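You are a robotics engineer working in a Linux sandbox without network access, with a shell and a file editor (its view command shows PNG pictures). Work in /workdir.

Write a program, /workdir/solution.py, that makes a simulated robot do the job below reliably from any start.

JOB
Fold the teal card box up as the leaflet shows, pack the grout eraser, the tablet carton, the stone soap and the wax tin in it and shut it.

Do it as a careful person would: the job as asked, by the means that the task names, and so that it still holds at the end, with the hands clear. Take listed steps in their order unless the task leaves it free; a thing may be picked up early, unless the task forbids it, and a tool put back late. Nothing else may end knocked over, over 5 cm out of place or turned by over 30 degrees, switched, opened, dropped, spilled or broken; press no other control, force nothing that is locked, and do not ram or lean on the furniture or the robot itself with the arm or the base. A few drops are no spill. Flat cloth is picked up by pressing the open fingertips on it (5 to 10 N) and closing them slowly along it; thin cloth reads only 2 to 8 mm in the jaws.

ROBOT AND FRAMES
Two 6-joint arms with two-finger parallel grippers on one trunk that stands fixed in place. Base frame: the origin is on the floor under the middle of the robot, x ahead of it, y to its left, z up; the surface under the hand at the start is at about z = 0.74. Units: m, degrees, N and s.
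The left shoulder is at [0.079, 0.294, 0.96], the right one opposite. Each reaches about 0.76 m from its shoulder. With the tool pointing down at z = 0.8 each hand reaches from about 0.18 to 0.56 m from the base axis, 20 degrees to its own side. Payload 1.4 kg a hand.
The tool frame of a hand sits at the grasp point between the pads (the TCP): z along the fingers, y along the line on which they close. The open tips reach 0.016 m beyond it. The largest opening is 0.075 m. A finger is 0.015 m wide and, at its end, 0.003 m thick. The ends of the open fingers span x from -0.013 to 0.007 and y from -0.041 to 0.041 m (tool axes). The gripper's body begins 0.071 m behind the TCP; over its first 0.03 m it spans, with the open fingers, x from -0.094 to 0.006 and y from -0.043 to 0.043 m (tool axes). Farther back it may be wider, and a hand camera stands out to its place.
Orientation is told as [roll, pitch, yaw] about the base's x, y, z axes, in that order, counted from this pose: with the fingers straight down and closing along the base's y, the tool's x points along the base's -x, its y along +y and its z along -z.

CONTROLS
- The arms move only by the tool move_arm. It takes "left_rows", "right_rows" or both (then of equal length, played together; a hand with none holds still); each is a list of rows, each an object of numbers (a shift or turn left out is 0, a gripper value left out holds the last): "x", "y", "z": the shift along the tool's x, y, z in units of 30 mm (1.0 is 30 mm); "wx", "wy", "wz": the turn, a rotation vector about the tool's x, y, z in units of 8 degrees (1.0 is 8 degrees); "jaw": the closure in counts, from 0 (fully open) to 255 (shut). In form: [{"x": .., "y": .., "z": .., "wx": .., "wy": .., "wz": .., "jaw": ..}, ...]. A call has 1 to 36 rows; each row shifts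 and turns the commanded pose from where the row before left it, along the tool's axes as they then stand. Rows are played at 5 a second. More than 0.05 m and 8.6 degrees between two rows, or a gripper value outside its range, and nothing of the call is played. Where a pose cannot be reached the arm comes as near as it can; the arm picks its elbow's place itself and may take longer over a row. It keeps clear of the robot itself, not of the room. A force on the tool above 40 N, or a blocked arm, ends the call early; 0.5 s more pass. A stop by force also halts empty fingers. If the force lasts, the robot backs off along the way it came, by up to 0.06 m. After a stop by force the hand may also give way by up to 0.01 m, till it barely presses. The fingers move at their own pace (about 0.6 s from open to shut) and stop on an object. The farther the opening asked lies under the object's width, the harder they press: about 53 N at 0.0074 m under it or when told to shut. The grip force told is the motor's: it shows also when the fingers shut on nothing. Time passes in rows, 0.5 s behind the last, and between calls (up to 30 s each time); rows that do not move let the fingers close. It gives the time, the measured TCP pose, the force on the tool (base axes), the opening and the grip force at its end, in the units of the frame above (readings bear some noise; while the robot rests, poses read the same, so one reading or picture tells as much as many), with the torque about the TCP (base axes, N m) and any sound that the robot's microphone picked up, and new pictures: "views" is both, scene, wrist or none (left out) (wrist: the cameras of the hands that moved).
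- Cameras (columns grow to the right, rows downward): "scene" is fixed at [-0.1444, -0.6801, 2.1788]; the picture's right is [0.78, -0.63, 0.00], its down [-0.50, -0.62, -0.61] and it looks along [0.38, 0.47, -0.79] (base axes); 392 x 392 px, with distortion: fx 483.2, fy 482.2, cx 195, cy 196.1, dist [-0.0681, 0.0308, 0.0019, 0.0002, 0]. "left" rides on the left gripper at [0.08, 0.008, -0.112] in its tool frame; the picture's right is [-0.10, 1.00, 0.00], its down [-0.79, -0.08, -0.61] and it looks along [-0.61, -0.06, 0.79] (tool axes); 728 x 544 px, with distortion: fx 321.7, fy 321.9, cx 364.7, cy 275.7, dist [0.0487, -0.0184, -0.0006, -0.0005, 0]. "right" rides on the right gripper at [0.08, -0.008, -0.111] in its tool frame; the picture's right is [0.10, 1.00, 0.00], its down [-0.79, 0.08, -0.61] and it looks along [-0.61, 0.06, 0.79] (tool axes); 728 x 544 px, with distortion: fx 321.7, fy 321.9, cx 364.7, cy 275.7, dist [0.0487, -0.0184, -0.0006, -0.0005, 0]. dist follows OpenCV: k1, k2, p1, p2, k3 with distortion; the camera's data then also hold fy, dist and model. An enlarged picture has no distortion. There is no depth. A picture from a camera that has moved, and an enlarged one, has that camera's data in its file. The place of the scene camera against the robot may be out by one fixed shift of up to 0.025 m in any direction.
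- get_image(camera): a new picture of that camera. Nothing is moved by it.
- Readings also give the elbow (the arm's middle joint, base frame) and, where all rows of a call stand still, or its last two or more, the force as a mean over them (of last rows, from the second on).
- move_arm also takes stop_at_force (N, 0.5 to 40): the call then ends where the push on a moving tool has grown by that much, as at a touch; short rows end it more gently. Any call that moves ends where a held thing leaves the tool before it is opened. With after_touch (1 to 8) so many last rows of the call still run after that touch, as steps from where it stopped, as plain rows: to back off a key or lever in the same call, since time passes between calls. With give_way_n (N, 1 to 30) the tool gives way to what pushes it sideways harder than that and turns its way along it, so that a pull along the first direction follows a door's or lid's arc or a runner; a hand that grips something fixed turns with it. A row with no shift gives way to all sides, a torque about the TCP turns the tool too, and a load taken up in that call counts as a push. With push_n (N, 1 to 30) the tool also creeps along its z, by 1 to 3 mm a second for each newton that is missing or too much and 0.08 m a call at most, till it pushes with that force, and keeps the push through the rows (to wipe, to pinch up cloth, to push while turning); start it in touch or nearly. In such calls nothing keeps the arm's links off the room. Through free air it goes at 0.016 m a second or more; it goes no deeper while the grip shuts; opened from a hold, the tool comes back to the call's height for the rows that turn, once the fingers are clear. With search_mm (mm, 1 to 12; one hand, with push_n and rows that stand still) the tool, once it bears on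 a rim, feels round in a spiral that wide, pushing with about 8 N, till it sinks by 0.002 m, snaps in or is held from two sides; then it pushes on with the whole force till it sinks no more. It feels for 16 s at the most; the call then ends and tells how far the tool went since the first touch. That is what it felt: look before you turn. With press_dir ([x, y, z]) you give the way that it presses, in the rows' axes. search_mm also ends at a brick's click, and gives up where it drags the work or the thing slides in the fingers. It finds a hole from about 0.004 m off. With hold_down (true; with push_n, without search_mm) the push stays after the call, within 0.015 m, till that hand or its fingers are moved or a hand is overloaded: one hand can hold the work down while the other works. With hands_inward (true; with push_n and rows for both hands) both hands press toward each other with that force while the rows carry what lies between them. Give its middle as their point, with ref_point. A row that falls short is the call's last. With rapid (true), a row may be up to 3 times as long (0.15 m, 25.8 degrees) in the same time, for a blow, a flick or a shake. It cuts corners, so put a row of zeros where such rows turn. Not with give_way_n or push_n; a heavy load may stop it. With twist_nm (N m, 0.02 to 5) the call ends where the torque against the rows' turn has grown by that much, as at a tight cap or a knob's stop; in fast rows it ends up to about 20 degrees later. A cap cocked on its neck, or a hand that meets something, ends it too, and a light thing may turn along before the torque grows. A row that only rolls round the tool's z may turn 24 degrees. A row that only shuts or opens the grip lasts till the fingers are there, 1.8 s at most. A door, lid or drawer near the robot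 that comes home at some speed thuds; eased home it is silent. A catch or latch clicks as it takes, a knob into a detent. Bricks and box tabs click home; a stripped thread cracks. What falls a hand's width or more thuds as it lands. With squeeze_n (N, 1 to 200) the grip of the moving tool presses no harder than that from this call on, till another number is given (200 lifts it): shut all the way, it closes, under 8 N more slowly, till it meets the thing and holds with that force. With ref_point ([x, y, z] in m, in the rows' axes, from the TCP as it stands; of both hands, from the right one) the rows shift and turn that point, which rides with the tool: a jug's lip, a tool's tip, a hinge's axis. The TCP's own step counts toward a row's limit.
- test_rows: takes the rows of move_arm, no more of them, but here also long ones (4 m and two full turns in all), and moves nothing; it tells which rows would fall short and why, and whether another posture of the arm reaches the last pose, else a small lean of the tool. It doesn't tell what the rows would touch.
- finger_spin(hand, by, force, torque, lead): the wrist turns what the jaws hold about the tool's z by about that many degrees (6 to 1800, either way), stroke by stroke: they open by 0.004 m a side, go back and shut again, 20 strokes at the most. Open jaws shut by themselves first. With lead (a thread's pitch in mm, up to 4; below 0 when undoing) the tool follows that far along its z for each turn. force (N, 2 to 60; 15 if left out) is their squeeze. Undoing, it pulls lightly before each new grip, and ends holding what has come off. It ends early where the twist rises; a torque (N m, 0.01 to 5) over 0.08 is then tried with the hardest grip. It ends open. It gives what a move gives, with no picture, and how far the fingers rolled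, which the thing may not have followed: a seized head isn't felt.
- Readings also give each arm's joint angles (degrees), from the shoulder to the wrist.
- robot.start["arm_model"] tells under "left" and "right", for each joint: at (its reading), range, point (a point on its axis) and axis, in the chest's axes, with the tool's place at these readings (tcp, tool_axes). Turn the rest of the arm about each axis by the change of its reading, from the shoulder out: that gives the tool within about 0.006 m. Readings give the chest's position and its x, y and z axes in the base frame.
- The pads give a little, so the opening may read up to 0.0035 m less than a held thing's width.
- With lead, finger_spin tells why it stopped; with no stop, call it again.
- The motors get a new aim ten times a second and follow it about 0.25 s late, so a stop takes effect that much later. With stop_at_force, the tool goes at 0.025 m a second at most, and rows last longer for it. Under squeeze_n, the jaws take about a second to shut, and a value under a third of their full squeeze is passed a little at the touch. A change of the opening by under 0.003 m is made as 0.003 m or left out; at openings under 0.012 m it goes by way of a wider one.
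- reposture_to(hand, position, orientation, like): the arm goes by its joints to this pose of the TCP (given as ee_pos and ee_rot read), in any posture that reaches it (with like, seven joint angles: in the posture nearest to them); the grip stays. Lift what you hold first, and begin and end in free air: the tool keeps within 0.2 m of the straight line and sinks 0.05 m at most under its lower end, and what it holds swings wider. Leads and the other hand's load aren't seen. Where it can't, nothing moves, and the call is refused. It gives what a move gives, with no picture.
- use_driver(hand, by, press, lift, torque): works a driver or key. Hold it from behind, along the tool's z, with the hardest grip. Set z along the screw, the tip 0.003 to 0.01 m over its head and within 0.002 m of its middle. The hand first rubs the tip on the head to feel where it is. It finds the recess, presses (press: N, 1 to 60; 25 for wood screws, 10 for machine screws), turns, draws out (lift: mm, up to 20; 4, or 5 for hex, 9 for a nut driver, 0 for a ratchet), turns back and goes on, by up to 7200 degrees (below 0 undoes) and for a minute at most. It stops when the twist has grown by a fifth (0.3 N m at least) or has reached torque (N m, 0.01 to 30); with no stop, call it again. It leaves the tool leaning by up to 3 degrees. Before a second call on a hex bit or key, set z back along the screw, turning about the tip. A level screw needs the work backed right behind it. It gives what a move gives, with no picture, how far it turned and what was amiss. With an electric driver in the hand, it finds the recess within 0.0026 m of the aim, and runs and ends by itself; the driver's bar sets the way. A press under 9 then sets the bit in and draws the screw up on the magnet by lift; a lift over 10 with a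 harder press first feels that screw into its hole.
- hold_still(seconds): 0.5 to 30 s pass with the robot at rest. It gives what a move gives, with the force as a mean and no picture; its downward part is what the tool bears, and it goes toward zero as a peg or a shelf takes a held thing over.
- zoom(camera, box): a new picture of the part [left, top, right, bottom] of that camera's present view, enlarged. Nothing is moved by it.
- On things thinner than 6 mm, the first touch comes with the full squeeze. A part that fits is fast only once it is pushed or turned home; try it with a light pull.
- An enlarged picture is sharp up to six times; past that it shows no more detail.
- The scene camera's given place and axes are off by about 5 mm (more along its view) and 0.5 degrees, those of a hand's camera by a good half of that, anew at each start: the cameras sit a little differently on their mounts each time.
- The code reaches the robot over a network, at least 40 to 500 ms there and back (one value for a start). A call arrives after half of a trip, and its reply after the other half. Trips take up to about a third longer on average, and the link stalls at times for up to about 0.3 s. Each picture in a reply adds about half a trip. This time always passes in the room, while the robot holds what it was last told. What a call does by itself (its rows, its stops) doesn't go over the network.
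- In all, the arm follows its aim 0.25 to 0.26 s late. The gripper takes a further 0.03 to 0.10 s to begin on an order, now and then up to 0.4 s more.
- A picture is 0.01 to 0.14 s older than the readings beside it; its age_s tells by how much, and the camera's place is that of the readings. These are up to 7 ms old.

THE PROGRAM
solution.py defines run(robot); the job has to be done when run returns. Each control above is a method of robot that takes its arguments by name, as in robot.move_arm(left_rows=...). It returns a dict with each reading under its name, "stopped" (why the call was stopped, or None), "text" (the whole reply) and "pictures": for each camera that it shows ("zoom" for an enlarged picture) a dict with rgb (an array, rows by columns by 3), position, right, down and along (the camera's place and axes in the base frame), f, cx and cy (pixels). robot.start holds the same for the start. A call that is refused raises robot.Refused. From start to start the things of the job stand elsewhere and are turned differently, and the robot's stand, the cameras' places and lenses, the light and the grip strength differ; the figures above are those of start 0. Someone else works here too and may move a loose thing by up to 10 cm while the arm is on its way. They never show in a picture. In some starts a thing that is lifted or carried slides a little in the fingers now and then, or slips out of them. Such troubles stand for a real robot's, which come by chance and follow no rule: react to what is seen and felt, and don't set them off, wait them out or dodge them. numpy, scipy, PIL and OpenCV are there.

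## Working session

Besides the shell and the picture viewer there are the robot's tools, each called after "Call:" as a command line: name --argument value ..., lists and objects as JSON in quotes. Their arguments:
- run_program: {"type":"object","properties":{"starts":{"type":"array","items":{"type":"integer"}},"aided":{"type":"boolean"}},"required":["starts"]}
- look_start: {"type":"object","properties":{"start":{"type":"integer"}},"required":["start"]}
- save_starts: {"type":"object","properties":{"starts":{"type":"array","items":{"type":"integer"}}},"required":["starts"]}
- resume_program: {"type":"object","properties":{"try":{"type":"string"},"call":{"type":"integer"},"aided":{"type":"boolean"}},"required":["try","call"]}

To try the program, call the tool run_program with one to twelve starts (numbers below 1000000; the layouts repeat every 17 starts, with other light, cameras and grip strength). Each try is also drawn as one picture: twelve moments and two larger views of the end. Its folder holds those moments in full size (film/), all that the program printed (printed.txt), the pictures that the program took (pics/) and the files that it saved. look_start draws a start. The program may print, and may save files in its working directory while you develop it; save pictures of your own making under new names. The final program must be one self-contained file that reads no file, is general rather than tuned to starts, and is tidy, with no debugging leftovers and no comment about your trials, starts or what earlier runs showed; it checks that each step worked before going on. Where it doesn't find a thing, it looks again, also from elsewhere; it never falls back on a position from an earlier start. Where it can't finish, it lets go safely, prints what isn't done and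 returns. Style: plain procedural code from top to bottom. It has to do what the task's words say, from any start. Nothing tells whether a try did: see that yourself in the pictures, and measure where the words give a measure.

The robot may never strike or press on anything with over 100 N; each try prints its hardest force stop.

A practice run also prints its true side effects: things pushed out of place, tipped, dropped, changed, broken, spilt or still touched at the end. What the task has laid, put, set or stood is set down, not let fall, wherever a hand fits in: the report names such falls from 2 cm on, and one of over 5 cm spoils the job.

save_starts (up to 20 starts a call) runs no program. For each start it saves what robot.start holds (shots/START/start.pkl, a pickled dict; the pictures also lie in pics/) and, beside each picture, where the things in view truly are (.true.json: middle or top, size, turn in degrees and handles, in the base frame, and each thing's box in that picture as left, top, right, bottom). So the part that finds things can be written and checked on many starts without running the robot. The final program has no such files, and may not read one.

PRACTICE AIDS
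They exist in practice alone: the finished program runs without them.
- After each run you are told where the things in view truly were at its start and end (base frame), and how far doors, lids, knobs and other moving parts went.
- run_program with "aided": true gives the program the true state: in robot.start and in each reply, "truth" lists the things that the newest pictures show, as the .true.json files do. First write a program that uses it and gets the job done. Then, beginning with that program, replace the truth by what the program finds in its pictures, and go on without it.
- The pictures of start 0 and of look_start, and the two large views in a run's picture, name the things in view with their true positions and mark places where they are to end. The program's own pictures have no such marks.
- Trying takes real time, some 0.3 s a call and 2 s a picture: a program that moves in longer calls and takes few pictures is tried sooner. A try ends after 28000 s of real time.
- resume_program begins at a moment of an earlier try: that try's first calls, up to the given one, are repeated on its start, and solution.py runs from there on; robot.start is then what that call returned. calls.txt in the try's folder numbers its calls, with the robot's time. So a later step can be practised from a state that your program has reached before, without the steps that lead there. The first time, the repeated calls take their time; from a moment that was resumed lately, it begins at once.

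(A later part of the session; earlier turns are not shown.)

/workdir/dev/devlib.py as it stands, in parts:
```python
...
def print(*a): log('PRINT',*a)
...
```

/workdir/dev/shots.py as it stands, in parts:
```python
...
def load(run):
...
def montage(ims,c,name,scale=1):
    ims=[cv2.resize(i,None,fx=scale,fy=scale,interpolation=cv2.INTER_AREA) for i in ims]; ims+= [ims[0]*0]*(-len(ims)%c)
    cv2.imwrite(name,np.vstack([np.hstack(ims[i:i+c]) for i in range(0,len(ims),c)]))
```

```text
truly, at the start (base frame, m): teal card box middle [0.403, 0.191, 0.741], turned -11.0 degrees; grout eraser middle [0.405, -0.084, 0.753], turned 36.0 degrees; teal card box inside top [0.403, 0.192, 0.743], turned -11.0 degrees; tablet carton middle [0.528, -0.084, 0.753], turned 36.0 degrees; stone soap middle [0.486, -0.026, 0.753], turned 36.0 degrees; wax tin middle [0.447, -0.142, 0.753], turned -54.0 degrees; teal card box left front ear middle [0.279, 0.121, 0.741], turned to -0.0 degrees (shut 90.0, open 0.0); teal card box front wall middle [0.386, 0.103, 0.741], turned to -0.0 degrees (shut 90.0, open 0.0); teal card box wall top middle [0.381, 0.078, 0.741], turned to -0.0 degrees (shut 90.0, open 0.0); teal card box inner wall middle [0.377, 0.053, 0.741], turned to 0.0 degrees (shut 90.0, open 0.0); teal card box left side middle [0.296, 0.211, 0.741], turned to 0.0 degrees (shut 90.0, open 0.0); teal card box left back ear middle [0.313, 0.298, 0.741], turned to 0.0 degrees (shut 90.0, open 0.0); teal card box right front ear middle [0.493, 0.08, 0.741], turned to -0.0 degrees (shut 90.0, open 0.0); teal card box back wall middle [0.42, 0.278, 0.741], turned to -0.0 degrees (shut 90.0, open 0.0); teal card box right side middle [0.51, 0.17, 0.741], turned to 0.0 degrees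 (shut 90.0, open 0.0); grey goods tray middle [0.466, -0.084, 0.746], turned -54.0 degrees
truly, at the end (base frame, m): teal card box middle [0.352, 0.131, 0.741], turned 10.0 degrees; teal card box inside top [0.352, 0.132, 0.743], turned 10.0 degrees; teal card box back wall middle [0.341, 0.197, 0.764], turned to 89.3 degrees (shut 90.0, open 0.0); teal card box lid middle [0.351, 0.136, 0.783], turned to 93.8 degrees (shut 90.0, open 0.0); teal card box left lid wing middle [0.272, 0.121, 0.766], turned to 93.8 degrees (shut 90.0, open 0.0); teal card box left side middle [0.267, 0.116, 0.764], turned to 91.2 degrees (shut 90.0, open 0.0); teal card box right side middle [0.438, 0.145, 0.764], turned to 89.5 degrees (shut 90.0, open 0.0); teal card box wall top middle [0.363, 0.068, 0.787], turned to 87.7 degrees (shut 90.0, open 0.0); teal card box lid flap middle [0.362, 0.076, 0.762], turned to 86.2 degrees (shut 90.0, open 0.0); teal card box inner wall middle [0.362, 0.072, 0.765], turned to 91.3 degrees (shut 90.0, open 0.0); teal card box front wall middle [0.363, 0.065, 0.764], turned to 89.4 degrees (shut 90.0, open 0.0)
truly, parts that move: teal card box left front ear turns from 90 (shut) to 0 (open) degrees: -0 at the start, -29.2 to 156.1 on the way, 89.6 at the end; teal card box front wall turns from 90 (shut) to 0 (open) degrees: -0 at the start, -1.4 to 90.6 on the way, 89.4 at the end; teal card box wall top turns from 90 (shut) to 0 (open) degrees: -0 at the start, -0.1 to 98.2 on the way, 87.7 at the end; teal card box inner wall turns from 90 (shut) to 0 (open) degrees: 0 at the start, 0 to 110.7 on the way, 91.3 at the end; teal card box left side turns from 90 (shut) to 0 (open) degrees: 0 at the start, 0 to 148.6 on the way, 91.2 at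 the end; teal card box left back ear turns from 90 (shut) to 0 (open) degrees: 0 at the start, -29.9 to 155.8 on the way, 90.7 at the end; teal card box right front ear turns from 90 (shut) to 0 (open) degrees: -0 at the start, -27.8 to 150.4 on the way, 89.6 at the end; teal card box back wall turns from 90 (shut) to 0 (open) degrees: -0 at the start, -0.5 to 90.6 on the way, 89.3 at the end

start 96: the program ran to its end; ended at 888 s after 377 calls; force stops 0; side effects: none; picture: runs/051_start96/film.png
truly, at the start (base frame, m): teal card box middle [0.435, 0.204, 0.741], turned -50.0 degrees; grout eraser middle [0.373, -0.138, 0.753], turned 49.0 degrees; teal card box inside top [0.437, 0.205, 0.743], turned -50.0 degrees; tablet carton middle [0.493, -0.109, 0.753], turned 49.0 degrees; stone soap middle [0.439, -0.062, 0.753], turned 49.0 degrees; wax tin middle [0.428, -0.185, 0.753], turned -41.0 degrees; teal card box front wall middle [0.368, 0.146, 0.741], turned to -0.0 degrees (shut 90.0, open 0.0); teal card box wall top middle [0.348, 0.129, 0.741], turned to -0.0 degrees (shut 90.0, open 0.0); teal card box inner wall middle [0.328, 0.113, 0.741], turned to 0.0 degrees (shut 90.0, open 0.0); teal card box left front ear middle [0.295, 0.227, 0.741], turned to -0.0 degrees (shut 90.0, open 0.0); teal card box left side middle [0.365, 0.287, 0.741], turned to 0.0 degrees (shut 90.0, open 0.0); grey goods tray middle [0.433, -0.123, 0.746], turned -41.0 degrees; teal card box right front ear middle [0.436, 0.061, 0.741], turned to -0.0 degrees (shut 90.0, open 0.0); teal card box right side middle [0.506, 0.121, 0.741], turned to 0.0 degrees (shut 90.0, open 0.0); teal card box back wall middle [0.503, 0.262, 0.741], turned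 to -0.0 degrees (shut 90.0, open 0.0); teal card box left back ear middle [0.432, 0.344, 0.741], turned to 0.0 degrees (shut 90.0, open 0.0)
truly, at the end (base frame, m): teal card box back wall middle [0.351, 0.199, 0.764], turned to 87.2 degrees (shut 90.0, open 0.0); teal card box right back ear middle [0.412, 0.195, 0.764], turned to 89.4 degrees (shut 90.0, open 0.0); teal card box lid middle [0.351, 0.139, 0.786], turned to 93.1 degrees (shut 90.0, open 0.0); teal card box left lid wing middle [0.27, 0.137, 0.769], turned to 93.4 degrees (shut 90.0, open 0.0); teal card box left side middle [0.265, 0.132, 0.764], turned to 90.2 degrees (shut 90.0, open 0.0); teal card box right lid wing middle [0.433, 0.136, 0.769], turned to 91.4 degrees (shut 90.0, open 0.0); teal card box right side middle [0.438, 0.131, 0.764], turned to 89.5 degrees (shut 90.0, open 0.0); teal card box wall top middle [0.351, 0.068, 0.787], turned to 83.0 degrees (shut 90.0, open 0.0); grey goods tray middle [0.431, -0.122, 0.746], turned -41.0 degrees; teal card box inner wall middle [0.351, 0.072, 0.765], turned to 96.0 degrees (shut 90.0, open 0.0); teal card box front wall middle [0.351, 0.065, 0.764], turned to 89.4 degrees (shut 90.0, open 0.0)
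truly, parts that move: teal card box front wall turns from 90 (shut) to 0 (open) degrees: -0 at the start, -0.8 to 90.7 on the way, 89.4 at the end; teal card box wall top turns from 90 (shut) to 0 (open) degrees: -0 at the start, -0.2 to 98.6 on the way, 83 at the end; teal card box inner wall turns from 90 (shut) to 0 (open) degrees: 0 at the start, 0 to 107.3 on the way, 96 at the end; teal card box left front ear turns from 90 (shut) to 0 (open) degrees: -0 at the start, -27.8 to 155.9 on the way, 89.6 at the end; teal card box left side turns from 90 (shut) to 0 (open) degrees: 0 at the start, 0 to 147.9 on the way, 90.2 at the end; teal card box right front ear turns from 90 (shut) to 0 (open) degrees: -0 at the start, -26.5 to 151.8 on the way, 89.6 at the end; teal card box right side turns from 90 (shut) to 0 (open) degrees: 0 at the start, 0 to 147.3 on the way, 89.5 at the end; teal card box back wall turns from 90 (shut) to 0 (open) degrees: -0 at the start, -0.4 to 90.6 on the way, 87.2 at the end

start 99: the program ran to its end; ended at 1071 s after 413 calls; force stops 1, the hardest at 40 N; side effects: none; picture: runs/051_start99/film.png
truly, at the start (base frame, m): teal card box middle [0.358, 0.127, 0.741], turned 0.0 degrees; grout eraser middle [0.475, -0.201, 0.753], turned -163.0 degrees; teal card box inside top [0.358, 0.129, 0.743], turned 0.0 degrees; tablet carton middle [0.359, -0.161, 0.753], turned -163.0 degrees; stone soap middle [0.379, -0.23, 0.753], turned -163.0 degrees; wax tin middle [0.454, -0.132, 0.753], turned 107.0 degrees; teal card box left side middle [0.249, 0.127, 0.741], turned to 0.0 degrees (shut 90.0, open 0.0); teal card box left front ear middle [0.248, 0.035, 0.741], turned to -0.0 degrees (shut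 90.0, open 0.0); grey goods tray middle [0.417, -0.181, 0.746], turned 107.0 degrees; teal card box front wall middle [0.357, 0.038, 0.741], turned to -0.0 degrees (shut 90.0, open 0.0); teal card box wall top middle [0.357, 0.012, 0.741], turned to -0.0 degrees (shut 90.0, open 0.0); teal card box left back ear middle [0.249, 0.216, 0.741], turned to 0.0 degrees (shut 90.0, open 0.0); teal card box inner wall middle [0.357, -0.014, 0.741], turned to 0.0 degrees (shut 90.0, open 0.0); teal card box back wall middle [0.358, 0.216, 0.741], turned to -0.0 degrees (shut 90.0, open 0.0); teal card box right side middle [0.467, 0.126, 0.741], turned to 0.0 degrees (shut 90.0, open 0.0); teal card box right front ear middle [0.466, 0.035, 0.741], turned to -0.0 degrees (shut 90.0, open 0.0)
truly, at the end (base frame, m): teal card box inside top [0.358, 0.127, 0.743], turned -2.0 degrees; teal card box back wall middle [0.36, 0.193, 0.764], turned to 87.3 degrees (shut 90.0, open 0.0); teal card box right back ear middle [0.421, 0.187, 0.764], turned to 89.7 degrees (shut 90.0, open 0.0); teal card box lid middle [0.358, 0.132, 0.785], turned to 94.3 degrees (shut 90.0, open 0.0); teal card box left lid wing middle [0.277, 0.132, 0.768], turned to 92.7 degrees (shut 90.0, open 0.0); teal card box left side middle [0.271, 0.128, 0.764], turned to 90.0 degrees (shut 90.0, open 0.0); grey goods tray middle [0.417, -0.18, 0.746], turned 106.0 degrees; teal card box right lid wing middle [0.439, 0.128, 0.768], turned to 92.6 degrees (shut 90.0, open 0.0); teal card box right side middle [0.445, 0.123, 0.764], turned to 89.6 degrees (shut 90.0, open 0.0); teal card box wall top middle [0.356, 0.062, 0.787], turned to 83.6 degrees (shut 90.0, open 0.0); teal card box lid flap middle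 [0.356, 0.07, 0.765], turned to 85.3 degrees (shut 90.0, open 0.0); teal card box inner wall middle [0.356, 0.065, 0.765], turned to 95.5 degrees (shut 90.0, open 0.0); teal card box front wall middle [0.356, 0.058, 0.764], turned to 89.4 degrees (shut 90.0, open 0.0)
truly, parts that move: teal card box left side turns from 90 (shut) to 0 (open) degrees: 0 at the start, 0 to 147.7 on the way, 90 at the end; teal card box left front ear turns from 90 (shut) to 0 (open) degrees: -0 at the start, -27.7 to 154.6 on the way, 89.6 at the end; teal card box front wall turns from 90 (shut) to 0 (open) degrees: -0 at the start, -1.2 to 90.7 on the way, 89.4 at the end; teal card box wall top turns from 90 (shut) to 0 (open) degrees: -0 at the start, -0.2 to 98.6 on the way, 83.6 at the end; teal card box left back ear turns from 90 (shut) to 0 (open) degrees: 0 at the start, -27.8 to 156.8 on the way, 89.8 at the end; teal card box inner wall turns from 90 (shut) to 0 (open) degrees: 0 at the start, 0 to 110.9 on the way, 95.5 at the end; teal card box back wall turns from 90 (shut) to 0 (open) degrees: -0 at the start, -0.3 to 90.6 on the way, 87.3 at the end; teal card box right side turns from 90 (shut) to 0 (open) degrees: 0 at the start, -0.4 to 147.9 on the way, 89.6 at the end

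start 101: the program ran to its end; ended at 410 s after 175 calls; force stops 0; side effects: none; picture: runs/051_start101/film.png
truly, at the start (base frame, m): teal card box middle [0.44, 0.21, 0.741], turned -42.0 degrees; grout eraser middle [0.377, -0.04, 0.753], turned -85.0 degrees; teal card box inside top [0.441, 0.211, 0.743], turned -42.0 degrees; tablet carton middle [0.315, -0.147, 0.753], turned -85.0 degrees; stone soap middle [0.386, -0.14, 0.753], turned -85.0 degrees; wax tin middle [0.305, -0.047, 0.753], turned -175.0 degrees; teal card box front wall middle [0.38, 0.144, 0.741], turned to -0.0 degrees (shut 90.0, open 0.0); teal card box wall top middle [0.362, 0.125, 0.741], turned to -0.0 degrees (shut 90.0, open 0.0); teal card box left front ear middle [0.297, 0.215, 0.741], turned to -0.0 degrees (shut 90.0, open 0.0); teal card box inner wall middle [0.345, 0.106, 0.741], turned to 0.0 degrees (shut 90.0, open 0.0); teal card box left side middle [0.359, 0.283, 0.741], turned to 0.0 degrees (shut 90.0, open 0.0); grey goods tray middle [0.346, -0.094, 0.746], turned -175.0 degrees; teal card box right front ear middle [0.459, 0.069, 0.741], turned to -0.0 degrees (shut 90.0, open 0.0); teal card box right side middle [0.521, 0.137, 0.741], turned to 0.0 degrees (shut 90.0, open 0.0); teal card box back wall middle [0.5, 0.276, 0.741], turned to -0.0 degrees (shut 90.0, open 0.0); teal card box left back ear middle [0.418, 0.349, 0.741], turned to 0.0 degrees (shut 90.0, open 0.0)
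truly, at the end (base frame, m): teal card box middle [0.418, 0.309, 0.741], turned -10.0 degrees; grout eraser middle [0.377, -0.04, 0.753], turned -85.0 degrees; teal card box inside top [0.418, 0.311, 0.743], turned -10.0 degrees; tablet carton middle [0.315, -0.147, 0.753], turned -85.0 degrees; stone soap middle [0.386, -0.14, 0.753], turned -85.0 degrees; wax tin middle [0.305, -0.047, 0.753], turned -175.0 degrees; teal card box left back ear middle [0.341, 0.412, 0.764], turned to -12.6 degrees (shut 90.0, open 0.0); teal card box left side middle [0.332, 0.324, 0.764], turned to 88.2 degrees (shut 90.0, open 0.0); teal card box left lid wing middle [0.35, 0.5, 0.742], turned to 0.4 degrees (shut 90.0, open 0.0); teal card box back wall middle [0.433, 0.397, 0.741], turned to -0.0 degrees (shut 90.0, open 0.0); teal card box left front ear middle [0.35, 0.257, 0.765], turned to 90.5 degrees (shut 90.0, open 0.0); teal card box lid middle [0.447, 0.48, 0.742], turned to 0.0 degrees (shut 90.0, open 0.0); teal card box right back ear middle [0.524, 0.381, 0.764], turned to -13.2 degrees (shut 90.0, open 0.0); teal card box lid flap middle [0.46, 0.559, 0.742], turned to 0.1 degrees (shut 90.0, open 0.0); teal card box front wall middle [0.404, 0.227, 0.756], turned to 40.0 degrees (shut 90.0, open 0.0); teal card box wall top middle [0.4, 0.207, 0.773], turned to 1.4 degrees (shut 90.0, open 0.0)
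truly, parts that move: teal card box front wall turns from 90 (shut) to 0 (open) degrees: -0 at the start, -1.3 to 77.5 on the way, 40 at the end; teal card box wall top turns from 90 (shut) to 0 (open) degrees: -0 at the start, -0.2 to 7.3 on the way, 1.4 at the end; teal card box left front ear turns from 90 (shut) to 0 (open) degrees: -0 at the start, -26.2 to 156 on the way, 90.5 at the end; teal card box inner wall turns from 90 (shut) to 0 (open) degrees: 0 at the start, 0 to 6.3 on the way, 1.4 at the end; teal card box left side turns from 90 (shut) to 0 (open) degrees: 0 at the start, 0 to 147.2 on the way, 88.2 at the end; teal card box right front ear turns from 90 (shut) to 0 (open) degrees: -0 at the start, -27.8 to 153.4 on the way, 89.4 at the end; teal card box right side turns from 90 (shut) to 0 (open) degrees: 0 at the start, -0.1 to 148 on the way, 88.5 at the end; teal card box back wall turns from 90 (shut) to 0 (open) degrees: -0 at the start, -0.6 to 4.4 on the way, -0 at the end

start 91: the program ran to its end; ended at 1032 s after 470 calls; force stops 1, the hardest at 40 N; side effects: none; picture: runs/051_start91/film.png
truly, at the start (base frame, m): teal card box middle [0.367, -0.004, 0.741], turned -111.0 degrees; grout eraser middle [0.466, -0.254, 0.753], turned -9.0 degrees; teal card box inside top [0.369, -0.005, 0.743], turned -111.0 degrees; tablet carton middle [0.553, -0.34, 0.753], turned -9.0 degrees; stone soap middle [0.565, -0.269, 0.753], turned -9.0 degrees; wax tin middle [0.455, -0.325, 0.753], turned -99.0 degrees; teal card box front wall middle [0.284, 0.028, 0.741], turned to -0.0 degrees (shut 90.0, open 0.0); teal card box wall top middle [0.26, 0.038, 0.741], turned to -0.0 degrees (shut 90.0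, open 0.0); teal card box inner wall middle [0.237, 0.047, 0.741], turned to 0.0 degrees (shut 90.0, open 0.0); teal card box right front ear middle [0.242, -0.072, 0.741], turned to -0.0 degrees (shut 90.0, open 0.0); teal card box left front ear middle [0.322, 0.131, 0.741], turned to -0.0 degrees (shut 90.0, open 0.0); teal card box right side middle [0.328, -0.106, 0.741], turned to 0.0 degrees (shut 90.0, open 0.0); teal card box left side middle [0.407, 0.097, 0.741], turned to 0.0 degrees (shut 90.0, open 0.0); teal card box back wall middle [0.451, -0.037, 0.741], turned to -0.0 degrees (shut 90.0, open 0.0); teal card box right back ear middle [0.41, -0.138, 0.741], turned to 0.0 degrees (shut 90.0, open 0.0); teal card box left back ear middle [0.49, 0.065, 0.741], turned to 0.0 degrees (shut 90.0, open 0.0)
truly, at the end (base frame, m): teal card box middle [0.365, 0.13, 0.741], turned -2.0 degrees; grout eraser middle [0.466, -0.254, 0.753], turned -9.0 degrees; teal card box inside top [0.365, 0.132, 0.743], turned -2.0 degrees; tablet carton middle [0.328, 0.157, 0.752], turned -1.0 degrees; stone soap middle [0.565, -0.269, 0.753], turned -9.0 degrees; wax tin middle [0.455, -0.325, 0.753], turned -99.0 degrees; teal card box lid flap middle [0.371, 0.337, 0.851], turned to 61.8 degrees (shut 90.0, open 0.0); teal card box left lid wing middle [0.288, 0.282, 0.815], turned to 93.7 degrees (shut 90.0, open 0.0); teal card box lid middle [0.37, 0.287, 0.799], turned to -0.0 degrees (shut 90.0, open 0.0); teal card box right lid wing middle [0.451, 0.277, 0.815], turned to 91.2 degrees (shut 90.0, open 0.0); teal card box back wall middle [0.367, 0.216, 0.754], turned to 32.8 degrees (shut 90.0, open 0.0); teal card box left back ear middle [0.306, 0.197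, 0.763], turned to 86.4 degrees (shut 90.0, open 0.0); teal card box right back ear middle [0.428, 0.191, 0.764], turned to 90.6 degrees (shut 90.0, open 0.0); grey goods tray middle [0.51, -0.297, 0.746], turned -99.0 degrees; teal card box left side middle [0.279, 0.133, 0.764], turned to 91.0 degrees (shut 90.0, open 0.0); teal card box right side middle [0.451, 0.128, 0.764], turned to 90.3 degrees (shut 90.0, open 0.0)
truly, parts that move: teal card box front wall turns from 90 (shut) to 0 (open) degrees: -0 at the start, -1 to 90.7 on the way, 89.4 at the end; teal card box wall top turns from 90 (shut) to 0 (open) degrees: -0 at the start, -0.1 to 98.5 on the way, 81.6 at the end; teal card box inner wall turns from 90 (shut) to 0 (open) degrees: 0 at the start, 0 to 110.3 on the way, 97.4 at the end; teal card box right front ear turns from 90 (shut) to 0 (open) degrees: -0 at the start, -25.6 to 154.9 on the way, 89.6 at the end; teal card box left front ear turns from 90 (shut) to 0 (open) degrees: -0 at the start, -31.2 to 152 on the way, 89.6 at the end; teal card box right side turns from 90 (shut) to 0 (open) degrees: 0 at the start, 0 to 147 on the way, 90.3 at the end; teal card box left side turns from 90 (shut) to 0 (open) degrees: 0 at the start, 0 to 149.1 on the way, 91 at the end; teal card box back wall turns from 90 (shut) to 0 (open) degrees: -0 at the start, -0.6 to 90.6 on the way, 32.8 at the end

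start 95: the program ran to its end; ended at 945 s after 500 calls; force stops 0; side effects: none; picture: runs/051_start95/film.png
truly, at the start (base frame, m): teal card box middle [0.511, 0.164, 0.741], turned -72.0 degrees; grout eraser middle [0.542, -0.214, 0.753], turned 136.0 degrees; teal card box inside top [0.512, 0.164, 0.743], turned -72.0 degrees; tablet carton middle [0.519, -0.093, 0.753], turned 136.0 degrees; stone soap middle [0.47, -0.145, 0.753], turned 136.0 degrees; wax tin middle [0.591, -0.162, 0.753], turned 46.0 degrees; teal card box inner wall middle [0.377, 0.119, 0.741], turned to 0.0 degrees (shut 90.0, open 0.0); teal card box wall top middle [0.402, 0.127, 0.741], turned to -0.0 degrees (shut 90.0, open 0.0); grey goods tray middle [0.53, -0.154, 0.746], turned 46.0 degrees; teal card box front wall middle [0.426, 0.135, 0.741], turned to -0.0 degrees (shut 90.0, open 0.0); teal card box right front ear middle [0.458, 0.031, 0.741], turned to -0.0 degrees (shut 90.0, open 0.0); teal card box left front ear middle [0.389, 0.238, 0.741], turned to -0.0 degrees (shut 90.0, open 0.0); teal card box right side middle [0.545, 0.06, 0.741], turned to 0.0 degrees (shut 90.0, open 0.0); teal card box left side middle [0.476, 0.267, 0.741], turned to 0.0 degrees (shut 90.0, open 0.0); teal card box back wall middle [0.596, 0.192, 0.741], turned to -0.0 degrees (shut 90.0, open 0.0); teal card box right back ear middle [0.629, 0.088, 0.741], turned to 0.0 degrees (shut 90.0, open 0.0)
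truly, at the end (base frame, m): teal card box middle [0.367, 0.135, 0.741], turned 0.0 degrees; grout eraser middle [0.335, 0.111, 0.752], turned -180.0 degrees; teal card box inside top [0.367, 0.137, 0.743], turned 0.0 degrees; tablet carton middle [0.33, 0.159, 0.752], turned 2.0 degrees; stone soap middle [0.402, 0.162, 0.752], turned 180.0 degrees; wax tin middle [0.635, -0.171, 0.765], turned 172.0 degrees; teal card box lid flap middle [0.367, 0.344, 0.848], turned to 59.5 degrees (shut 90.0, open 0.0); teal card box left lid wing middle [0.286, 0.286, 0.813], turned to 92.6 degrees (shut 90.0, open 0.0); teal card box lid middle [0.367, 0.293, 0.798], turned to -0.3 degrees (shut 90.0, open 0.0); teal card box right lid wing middle [0.448, 0.286, 0.813], turned to 93.0 degrees (shut 90.0, open 0.0); teal card box back wall middle [0.367, 0.221, 0.753], turned to 32.0 degrees (shut 90.0, open 0.0); teal card box left back ear middle [0.306, 0.199, 0.764], turned to 90.3 degrees (shut 90.0, open 0.0); teal card box right back ear middle [0.428, 0.2, 0.764], turned to 85.5 degrees (shut 90.0, open 0.0); teal card box left side middle [0.28, 0.136, 0.764], turned to 89.9 degrees (shut 90.0, open 0.0); teal card box right side middle [0.454, 0.135, 0.764], turned to 88.9 degrees (shut 90.0, open 0.0); teal card box wall top middle [0.367, 0.072, 0.787], turned to 84.9 degrees (shut 90.0, open 0.0)
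truly, parts that move: teal card box inner wall turns from 90 (shut) to 0 (open) degrees: 0 at the start, 0 to 110.6 on the way, 94.1 at the end; teal card box wall top turns from 90 (shut) to 0 (open) degrees: -0 at the start, -0.1 to 98.5 on the way, 84.9 at the end; teal card box front wall turns from 90 (shut) to 0 (open) degrees: -0 at the start, -1.3 to 90.7 on the way, 89.4 at the end; teal card box right front ear turns from 90 (shut) to 0 (open) degrees: -0 at the start, -27.8 to 151.6 on the way, 89.6 at the end; teal card box left front ear turns from 90 (shut) to 0 (open) degrees: -0 at the start, -26.2 to 155.7 on the way, 89.6 at the end; teal card box right side turns from 90 (shut) to 0 (open) degrees: 0 at the start, 0 to 147.8 on the way, 88.9 at the end; teal card box left side turns from 90 (shut) to 0 (open) degrees: 0 at the start, 0 to 147.2 on the way, 89.9 at the end; teal card box back wall turns from 90 (shut) to 0 (open) degrees: -0 at the start, -0.4 to 90.6 on the way, 32 at the end
```

```bash
cd /workdir; for s in 61 101; do echo == $s; grep -E "SURVEY|PRINT|GOODS|TRAY|VISION|OFFSET|END" runs/051_start$s/log.txt | cut -c1-210 | sed -E 's/ z-?0 t0//' | tail -22; done
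```

```text
== 61
  GOODS carton[-6. -1.]-1 soap[-7. -1.]-1 eraser[-8. -1.]0 tin[-5. -2.]0 | eraser[369. -87.   4.]-152t0 carton[247. -72.   4.]-152t0 soap[ 281. -134.    4.]-152t0 tin[335. -25.   4.]118t0 t 43.8 n 33
  TRAY [-6. -1.] 0 true [ 530. -154.] 46.0
  SURVEY [421. 251.] -80 box 36,16,-8  | err 3.0,1.4,0.2  sh 0.72 t 61.5 n 44
  SURVEY [390. 305.] -82 box 13,9,-2 z1 t0  | err 3.3,-1.2,0.4  sh 0.74 t 73.5 n 50
  SURVEY [387. 317.] -83 box -9,-3,-1 z1 t0 side+:27 | err 2.9,1.7,0.6  sh 0.55 t 95.2 n 61
  SURVEY [392. 313.] -83 box 7,6,1 be+:-12 fe+:-12 | err 3.6,-0.9,0.1 fe++12 be++12 sh 0.58 t 132.7 n 69
  SURVEY [390. 314.] -83 box 2,-3,0 side-:16 be+:-12? fe+:-12? | err 2.5,-1.6,0.0 fe++12 be++12 sh 0.66 t 153.8 n 79
  SURVEY [397. 329.] -82 box -12,7,1 be-:-13 fe-:-13 be+:-12 fe+:-12 | err 2.8,-0.6,0.2 fe++12 be++12 fe-+13 be-+13 sh 0.46 t 191.4 n 87
  SURVEY [410. 254.] -10 box -3,3,1 z1 t0 be-:-13 fe-:-13 be+:-12? fe+:-12 | err 2.3,-2.1,0.7  sh 0.28,0.49 t 211.4 n 101
  SURVEY [408. 254.] -10 box 0,-2,1 z1 t0 be-:-13 be+:-12? | err 1.2,-3.0,0.8  sh 0.28,0.46 t 302.3 n 125
  SURVEY [404. 258.] -10 box -3,0,1 z1 t0 front:39 be-:-13 lid:4? be+:-12? | err 2.0,-3.3,0.1  sh 0.28,0.43 t 338.5 n 147
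  SURVEY [366. 136.] -1 box -2,2,1 z1 t0 front:39 be-:-13 be+:-12? | err 4.4,-1.8,0.6  sh 0.23,0.30,0.29,0.31 t 409.9 n 187
  SURVEY [366. 135.] -1 box 4,-3,1 inner:97 be-:-13 be+:-12 top:82 | err 2.7,-4.3,0.8 front-5 top+75 fe+-10 fe-+91 sh 0.22,0.42 t 457.9 n 216
  SURVEY [364. 135.] -1 box 1,-4,1 z1 t0 top:82 | err 2.9,-5.1,0.1  sh 0.12,0.20,0.20,0.25 t 587.8 n 266
VISIONFAIL the box isn't to be made out
VISIONFAIL the box isn't to be made out
PRINT Stopped, as the box isn't to be made out. Not done: raise the back wall; fold the lid's wings and flap; pack the goods; shut the lid; put the tray back.
END box 1,-3,1 back:36 top:82 t 744.2
== 101
  SURVEY [390. 331.] -78 box 13,9,0 z1 t0 be+:-13 fe+:-13 | err 0.8,-1.7,-0.6 fe++13 be++13 sh 0.65 t 126.4 n 66
  SURVEY [390. 323.] -76 box 9,-3,1 side-:14 be+:-13? fe+:-13? | err -0.9,-0.7,0.3 fe++13 be++13 sh 0.63 t 149.6 n 79
  SURVEY [389. 319.] -76 box 3,-3,0 side-:23 be+:-13? fe+:-13? | err -0.5,-0.5,0.1 fe++13 be++13 sh 0.69 t 171.5 n 92
  SURVEY [392. 326.] -77 box -7,4,-1 be-:-13 fe-:-12 be+:-13? fe+:-13 | err -0.0,-0.2,0.4 fe++13 be++13 fe-+12 be-+13 sh 0.56 t 209.0 n 100
  SURVEY [415. 279.] 9 box -2,4,-0 z1 t0 be-:-13 fe-:-12 be+:-13? fe+:-13 | err -0.7,0.3,-0.6  sh 0.64 t 224.6 n 108
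  SURVEY [418. 305.] -11 box 0,-1,-0 be-:-13 fe-:-12 be+:-13? fe+:-13 | err -1.6,-1.2,-0.6  sh 0.57 t 238.7 n 116
  SURVEY [418. 305.] -11 box -2,-1,-1 z1 t0 be-:-13 be+:-13? | err -1.6,-0.6,-0.7  sh 0.66 t 320.6 n 134
  SURVEY [418. 309.] -10 box -2,3,0 front:40 be-:-13 lid:4? be+:-13? | err -1.3,-0.2,-0.3  sh 0.72 t 348.8 n 150
PRINT Trouble with locking the front wall: there is no room.
  SURVEY [418. 309.] -10 box -1,-0,-0 front:40? be-:-13 be+:-13 | err -1.7,-0.2,-0.4  sh 0.67 t 358.8 n 154
PRINT Trouble with locking the front wall: there is no room.
  SURVEY [418. 309.] -10 box -2,-0,-0 front:40 be-:-13 be+:-13? | err -1.1,-0.6,-0.5  sh 0.62 t 368.4 n 158
PRINT Trouble with locking the front wall: there is no room.
  SURVEY [418. 309.] -10 box -1,-1,-1 front:40? be-:-13 be+:-13 | err -0.7,-0.6,-0.5  sh 0.64 t 378.0 n 162
PRINT Trouble with locking the front wall: there is no room.
  SURVEY [418. 309.] -10 box -1,-1,-0 front:40 be-:-13 be+:-13? | err -1.1,-0.5,-0.5  sh 0.73 t 387.9 n 166
PRINT Trouble with locking the front wall: there is no room.
  SURVEY [418. 309.] -10 box -1,-1,-0 front:40? be-:-13 be+:-13 | err -0.6,-0.1,-0.4  sh 0.67 t 397.1 n 170
PRINT Trouble with locking the front wall: there is no room.
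  SURVEY [418. 309.] -10 box -1,-0,-0 front:40 be-:-13 be+:-13? | err -0.6,-0.7,-0.5  sh 0.58 t 406.4 n 174
PRINT Stopped, as locking the front wall didn't succeed. Not done: fold and lock the front wall; raise the back wall; fold the lid's wings and flap; pack the goods; shut the lid; put the tray back.
END box -1,-1,-1 front:40 be-:-13 be+:-13 t 409.7
```

```bash
cd /workdir; for s in 91 95; do echo == $s; grep -E "SURVEY|PRINT|GOODS|TRAY|VISION|OFFSET|END" runs/051_start$s/log.txt | cut -c1-230 | sed -E 's/ z-?0 t0//; s/back:.*\| err/err/' | sed -n '/OFFSET/,$p' | head -44; done
```

```text
== 91
  OFFSET tablet carton (array([-3.2,  2.6]), 4) true [-7.4  0.1 -0.5] 4 tilt 0
  GOODS carton[-2. -2.]2 | carton[-38.  26.   2.]1t0 t 795.6 n 290
  SURVEY [365. 130.] -2 box 0,-2,-1 err 0.8,-0.6,-0.9  sh 0.64 t 800.4 n 294
  OFFSET stone soap None true [1.3 1.9 0. ] -10 tilt 0
  OFFSET stone soap None true [1.3 1.9 0. ] -10 tilt 0
  OFFSET stone soap None true [1.3 1.9 0. ] -10 tilt 0
PRINT Trouble with packing the stone soap: the stone soap has been moved.
  GOODS soap[-1. -1.]13 | soap[ 214. -392.    4.]-7t0 t 840.8 n 325
  SURVEY [365. 130.] -2 box 1,-1,-1 err 0.9,-0.7,-0.8  sh 0.59 t 846.0 n 329
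  OFFSET stone soap None true [1.4 1.  0. ] -13 tilt 0
  OFFSET stone soap None true [1.4 1.  0. ] -13 tilt 0
  OFFSET stone soap None true [1.4 1.  0. ] -13 tilt 0
PRINT Trouble with packing the stone soap: the stone soap has been moved.
  GOODS soap[-1. -3.]12 | soap[ 214. -392.    4.]-7t0 t 886.1 n 360
  SURVEY [365. 130.] -2 box 1,-1,-1 err 1.0,0.3,-0.8  sh 0.65 t 891.4 n 364
  OFFSET stone soap None true [0.8 2.5 0. ] -12 tilt 0
  OFFSET stone soap None true [0.8 2.5 0. ] -12 tilt 0
  OFFSET stone soap None true [0.8 2.5 0. ] -12 tilt 0
PRINT Trouble with packing the stone soap: the stone soap has been moved.
  GOODS soap[ 0. -2.]10 | soap[ 214. -392.    4.]-7t0 t 931.6 n 395
  SURVEY [365. 130.] -2 box 1,0,-1 err 0.5,-0.4,-0.8  sh 0.69 t 936.9 n 399
  OFFSET stone soap None true [-0.1  1.8  0. ] -10 tilt 0
  OFFSET stone soap None true [-0.1  1.8  0. ] -10 tilt 0
  OFFSET stone soap None true [-0.1  1.8  0. ] -10 tilt 0
PRINT Trouble with packing the stone soap: the stone soap has been moved.
  GOODS soap[1. 1.]20 | soap[ 214. -392.    4.]-7t0 t 977.4 n 430
  SURVEY [365. 130.] -2 box 1,-0,-1 err 0.6,-1.0,-1.0  sh 0.63 t 982.6 n 434
  OFFSET stone soap None true [-0.9 -1.3  0. ] -20 tilt 0
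  OFFSET stone soap None true [-0.9 -1.3  0. ] -20 tilt 0
  OFFSET stone soap None true [-0.9 -1.3  0. ] -20 tilt 0
PRINT Trouble with packing the stone soap: the stone soap has been moved.
  GOODS soap[-1. -1.]12 | soap[ 214. -392.    4.]-7t0 t 1022.9 n 465
  SURVEY [365. 130.] -2 box 1,-1,-1 err 1.3,-0.4,-0.9  sh 0.65 t 1028.1 n 469
PRINT Stopped, as packing the stone soap didn't succeed. Not done: pack the goods; shut the lid; put the tray back.
END box 1,-0,-1 back:33 inner:97? wing-:94 flap:62 wing+:91 top:82? t 1031.6
== 95
  OFFSET tablet carton (array([-2.5,  2.3]), -4) true [ 0.4  1.9 -0.5] -1 tilt 0
  GOODS carton[6. 7.]-0 | carton[-36.  24.   2.]2t0 t 689.7 n 273
  SURVEY [366. 136.] 0 box 0,-1,0 err 0.3,-0.9,0.5  sh 0.47 t 696.0 n 278
  OFFSET stone soap (array([-0.8, -0.2]), 0) true [-1.2 -3.1  0. ] 1 tilt 0
  GOODS soap[4. 2.]-1 | soap[35. 27.  3.]180t0 t 720.0 n 295
  SURVEY [367. 135.] 0 box 1,-2,0 err 0.4,-1.5,0.3  sh 0.45 t 726.4 n 300
  OFFSET grout eraser (array([-2.6, -1.7]), 0) true [ 0.5  2.5 -0.5] -1 tilt 0
  GOODS eraser[-2.  1.]-1 | eraser[-32. -24.   2.]-180t0 t 753.4 n 319
  SURVEY [367. 135.] 0 box 0,-1,0 err 0.3,-1.0,0.3  sh 0.47 t 759.5 n 324
  OFFSET wax tin None true [11.7 12.2 11.5] 0 tilt 87
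  OFFSET wax tin None true [11.7 12.2 11.5] 0 tilt 87
  OFFSET wax tin None true [11.7 12.2 11.5] 0 tilt 87
PRINT Trouble with packing the wax tin: the wax tin has been moved.
  GOODS tin[  6. -31.]0 | tin[ 239. -291.   16.]-15t87 t 793.5 n 355
  SURVEY [367. 135.] 0 box 0,-1,0 err 0.0,-1.0,0.5  sh 0.53 t 797.0 n 359
  OFFSET wax tin None true [-9.2 28.6 11.5] 0 tilt 87
  OFFSET wax tin None true [-9.2 28.6 11.5] 0 tilt 87
  OFFSET wax tin None true [-9.2 28.6 11.5] 0 tilt 87
PRINT Trouble with packing the wax tin: the wax tin has been moved.
  GOODS tin[  7. -30.]0 | tin[ 236. -293.   16.]-8t87 t 830.8 n 390
  SURVEY [367. 135.] 0 box 0,-1,1 err 0.3,-1.8,0.4  sh 0.55 t 834.3 n 394
  OFFSET wax tin None true [ 9.3 26.5 13.5] 0 tilt 94
  OFFSET wax tin None true [10.3 24.6 12.5] 0 tilt 87
  OFFSET wax tin None true [10.3 24.6 12.5] 0 tilt 87
PRINT Trouble with packing the wax tin: the wax tin has been moved.
  GOODS tin[  6. -34.]0 | tin[ 253. -299.   16.]164t87 t 867.7 n 425
  SURVEY [367. 135.] 0 box 0,-2,0 err 1.9,-0.5,0.7  sh 0.56 t 871.0 n 429
  OFFSET wax tin None true [ 8.6 36.3 13.5] 0 tilt 102
  OFFSET wax tin None true [ 8.7 29.3 11.5] 0 tilt 87
  OFFSET wax tin None true [ 8.7 29.3 11.5] 0 tilt 87
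PRINT Trouble with packing the wax tin: the wax tin has been moved.
  GOODS tin[  7. -33.]0 | tin[ 268. -304.   16.]171t87 t 904.0 n 460
  SURVEY [367. 135.] 0 box 2,-0,1 err 1.7,-0.3,0.7  sh 0.62 t 907.1 n 464
  OFFSET wax tin None true [-6.6 30.8 11.5] 0 tilt 87
  OFFSET wax tin None true [-6.6 30.8 11.5] 0 tilt 87
  OFFSET wax tin None true [-6.6 30.8 11.5] 0 tilt 87
PRINT Trouble with packing the wax tin: the wax tin has been moved.
  GOODS tin[  5. -27.]0 | tin[ 268. -306.   16.]172t87 t 939.3 n 495
  SURVEY [367. 135.] 0 box 2,-0,1 err 2.2,-1.1,0.8  sh 0.47 t 942.5 n 499
PRINT Stopped, as packing the wax tin didn't succeed. Not done: pack the goods; shut the lid; put the tray back.
END box 2,-1,1 back:32 wing-:93 flap:60 wing+:93 top:85 t 944.9
```

```bash
cd /workdir; cat dev/shots.py; ls runs/051_start61/pics | tail -30 | tr '\n' ' '; ls runs/051_start91/pics | grep png | sed -n '55,70p' | tr '\n' ' '; grep -n -E "^3[0-9][0-9] (pack|aim_at)|TEXT" runs/051_start95/log.txt | sed -n '/^[0-9]*:30[0-9] /,$p' | head -22 | cut -c1-200
```

```text
import json,pickle,glob,os,cv2,numpy as np
def load(run):
    out=[]
    for d in sorted(glob.glob(f'/workdir/runs/{run}')):
        if not os.path.exists(d+'/shots.pkl'): continue
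        J=[(p,json.load(open(p))['position']) for p in sorted(glob.glob(d+'/pics/*.json')) if 'true' not in p and '/000_' not in p]
        with open(d+'/shots.pkl','rb') as f:
            while True:
                try: s=pickle.load(f)
                except EOFError: break
                s['dir']=d; k=next((i for i,(p,x) in enumerate(J) if np.abs(np.subtract(x,s['position'])).max()<2e-4),None)
                if k is not None: s['file']=J[k][0][:-4]+'png'; J=J[k+1:]; out.append(s)
    return out
def montage(ims,c,name,scale=1):
    ims=[cv2.resize(i,None,fx=scale,fy=scale,interpolation=cv2.INTER_AREA) for i in ims]; ims+= [ims[0]*0]*(-len(ims)%c)
    cv2.imwrite(name,np.vstack([np.hstack(ims[i:i+c]) for i in range(0,len(ims),c)]))
377_left.json 377_left.png 380_right.json 380_right.png 382_scene.json 382_scene.png 384_left.json 384_left.png 386_left.json 386_left.png 388_left.json 388_left.png 390_left.json 390_left.png 393_right.json 393_right.png 395_scene.json 395_scene.png 397_left.json 397_left.png 399_left.json 399_left.png 401_left.json 401_left.png 403_left.json 403_left.png 406_right.json 406_right.png 408_scene.json 408_scene.png 272_left.png 274_left.png 281_left.png 284_left.png 291_left.png 293_left.png 295_left.png 297_left.png 299_left.png 306_left.png 308_left.png 314_left.png 316_left.png 320_right.png 334_right.png 337_left.png 115:303 aim_at r [174 -352 34] e[-4 1 -2] r[0 1 0] F[-6 -2 -1] w54 g0 | box 0,-1,0 z0 t0 back:32 wing-:93 flap:60 wing+:93 top:85? | 
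117:305 pack r [171 -352 31] e[-2 1 -4] r[0 1 0] F[2 0 -1] w54 g0 | box 0,-1,0 z0 t0 back:32 wing-:93 flap:60 wing+:93 top:85 | 
118:310 pack r [171 -352 10] e[-1 0 -2] r[0 0 0] F[-4 -1 2] w29 g24 | box 0,-1,0 z0 t0 back:32 wing-:93 flap:60 wing+:93 top:85? | 
119:311 pack r [171 -352 78] e[1 0 -2] r[0 0 0] F[3 0 -1] w29 g24 | box 0,-1,0 z0 t0 back:32 wing-:93 flap:60 wing+:93 top:85 | 
120:313 pack r [-36 -24 35] e[-3 1 -3] r[0 0 0] F[1 0 0] w29 g24 | box 0,-1,0 z0 t0 back:32 wing-:93? flap:60? wing+:93? top:85 | 
121:318 pack r [-36 -24 79] e[3 0 3] r[0 -1 0] F[-2 -3 0] w38 g0 | box 0,-1,0 z0 t0 back:32 wing-:93? flap:60? wing+:93? top:85 | 
124:327 aim_at r [229 -303 34] e[-7 -1 -14] r[0 2 0] F[5 1 7] w68 g0 | box 0,-1,0 z0 t0 back:32 wing-:93 flap:60 wing+:93 top:85 | 
126:329 aim_at r [229 -303 54] e[3 0 1] r[0 -1 0] F[-2 -1 -1] w68 g0 | box 0,-1,0 z0 t0 back:32 wing-:93 flap:60 wing+:93 top:85 | 
128:331 aim_at r [229 -303 74] e[6 2 6] r[0 -1 0] F[-2 0 0] w68 g0 | box 0,-1,0 z0 t0 back:32 wing-:93 flap:60 wing+:93 top:85 | 
137:362 aim_at r [248 -320 34] e[0 3 -2] r[0 0 0] F[1 0 1] w68 g0 | box 0,-1,1 z0 t0 back:32 wing-:93 flap:60 wing+:93 top:85? | 
139:364 aim_at r [248 -320 54] e[2 2 0] r[0 0 0] F[7 1 0] w68 g0 | box 0,-1,1 z0 t0 back:32 wing-:93 flap:60 wing+:93 top:85? | 
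141:366 aim_at r [248 -320 74] e[1 2 -2] r[0 0 0] F[-1 0 -1] w68 g0 | box 0,-1,1 z0 t0 back:32 wing-:93 flap:60 wing+:93 top:85 | 
150:397 aim_at r [245 -323 34] e[8 4 8] r[1 -2 0] F[-2 -1 1] w68 g0 | box 0,-2,0 z0 t0 back:32 wing-:93 flap:60 wing+:93 top:85? | 
152:399 aim_at r [245 -323 54] e[-2 1 -2] r[0 1 0] F[-1 0 -1] w68 g0 | box 0,-2,0 z0 t0 back:32 wing-:93 flap:60 wing+:93 top:85? | 
```

```bash
cd /workdir; cat > /tmp/v1.py <<'E'
exec(open('dev/shots.py').read())
S=load('051_start61'); a=[s for s in S if s['tag']=='survey']; print(len(a),[s['n'] for s in a])
T=load('051_start91'); h=[s for s in T if s['tag']=='hover']; t=[s for s in T if s['tag']=='tray']
U=load('051_start95'); u=[s for s in U if s['tag']=='hover']
ims=[cv2.imread(s['file']) for s in (a[2],a[-1],a[-2],h[1],h[3],t[-1],u[3],u[5],[s for s in U if s['tag']=='tray'][-1])]
montage(ims,3,'/tmp/m.png',0.7)
E
python3 /tmp/v1.py
```

```text
96 [42, 44, 48, 50, 59, 61, 67, 69, 77, 79, 85, 87, 93, 95, 97, 99, 101, 117, 119, 121, 123, 125, 139, 141, 143, 145, 147, 153, 155, 157, 159, 161, 163, 166, 170, 172, 174, 176, 179, 183, 185, 187, 208, 210, 212, 214, 216, 232, 234, 236, 238, 240, 242, 245, 249, 251, 253, 255, 258, 262, 264, 266, 283, 285, 287, 289, 291, 293, 296, 300, 302, 304, 306, 309, 313, 315, 317, 319, 322, 326, 328, 330, 332, 334, 336, 339, 343, 345, 347, 349, 352, 356, 358, 360, 362, 365]
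```

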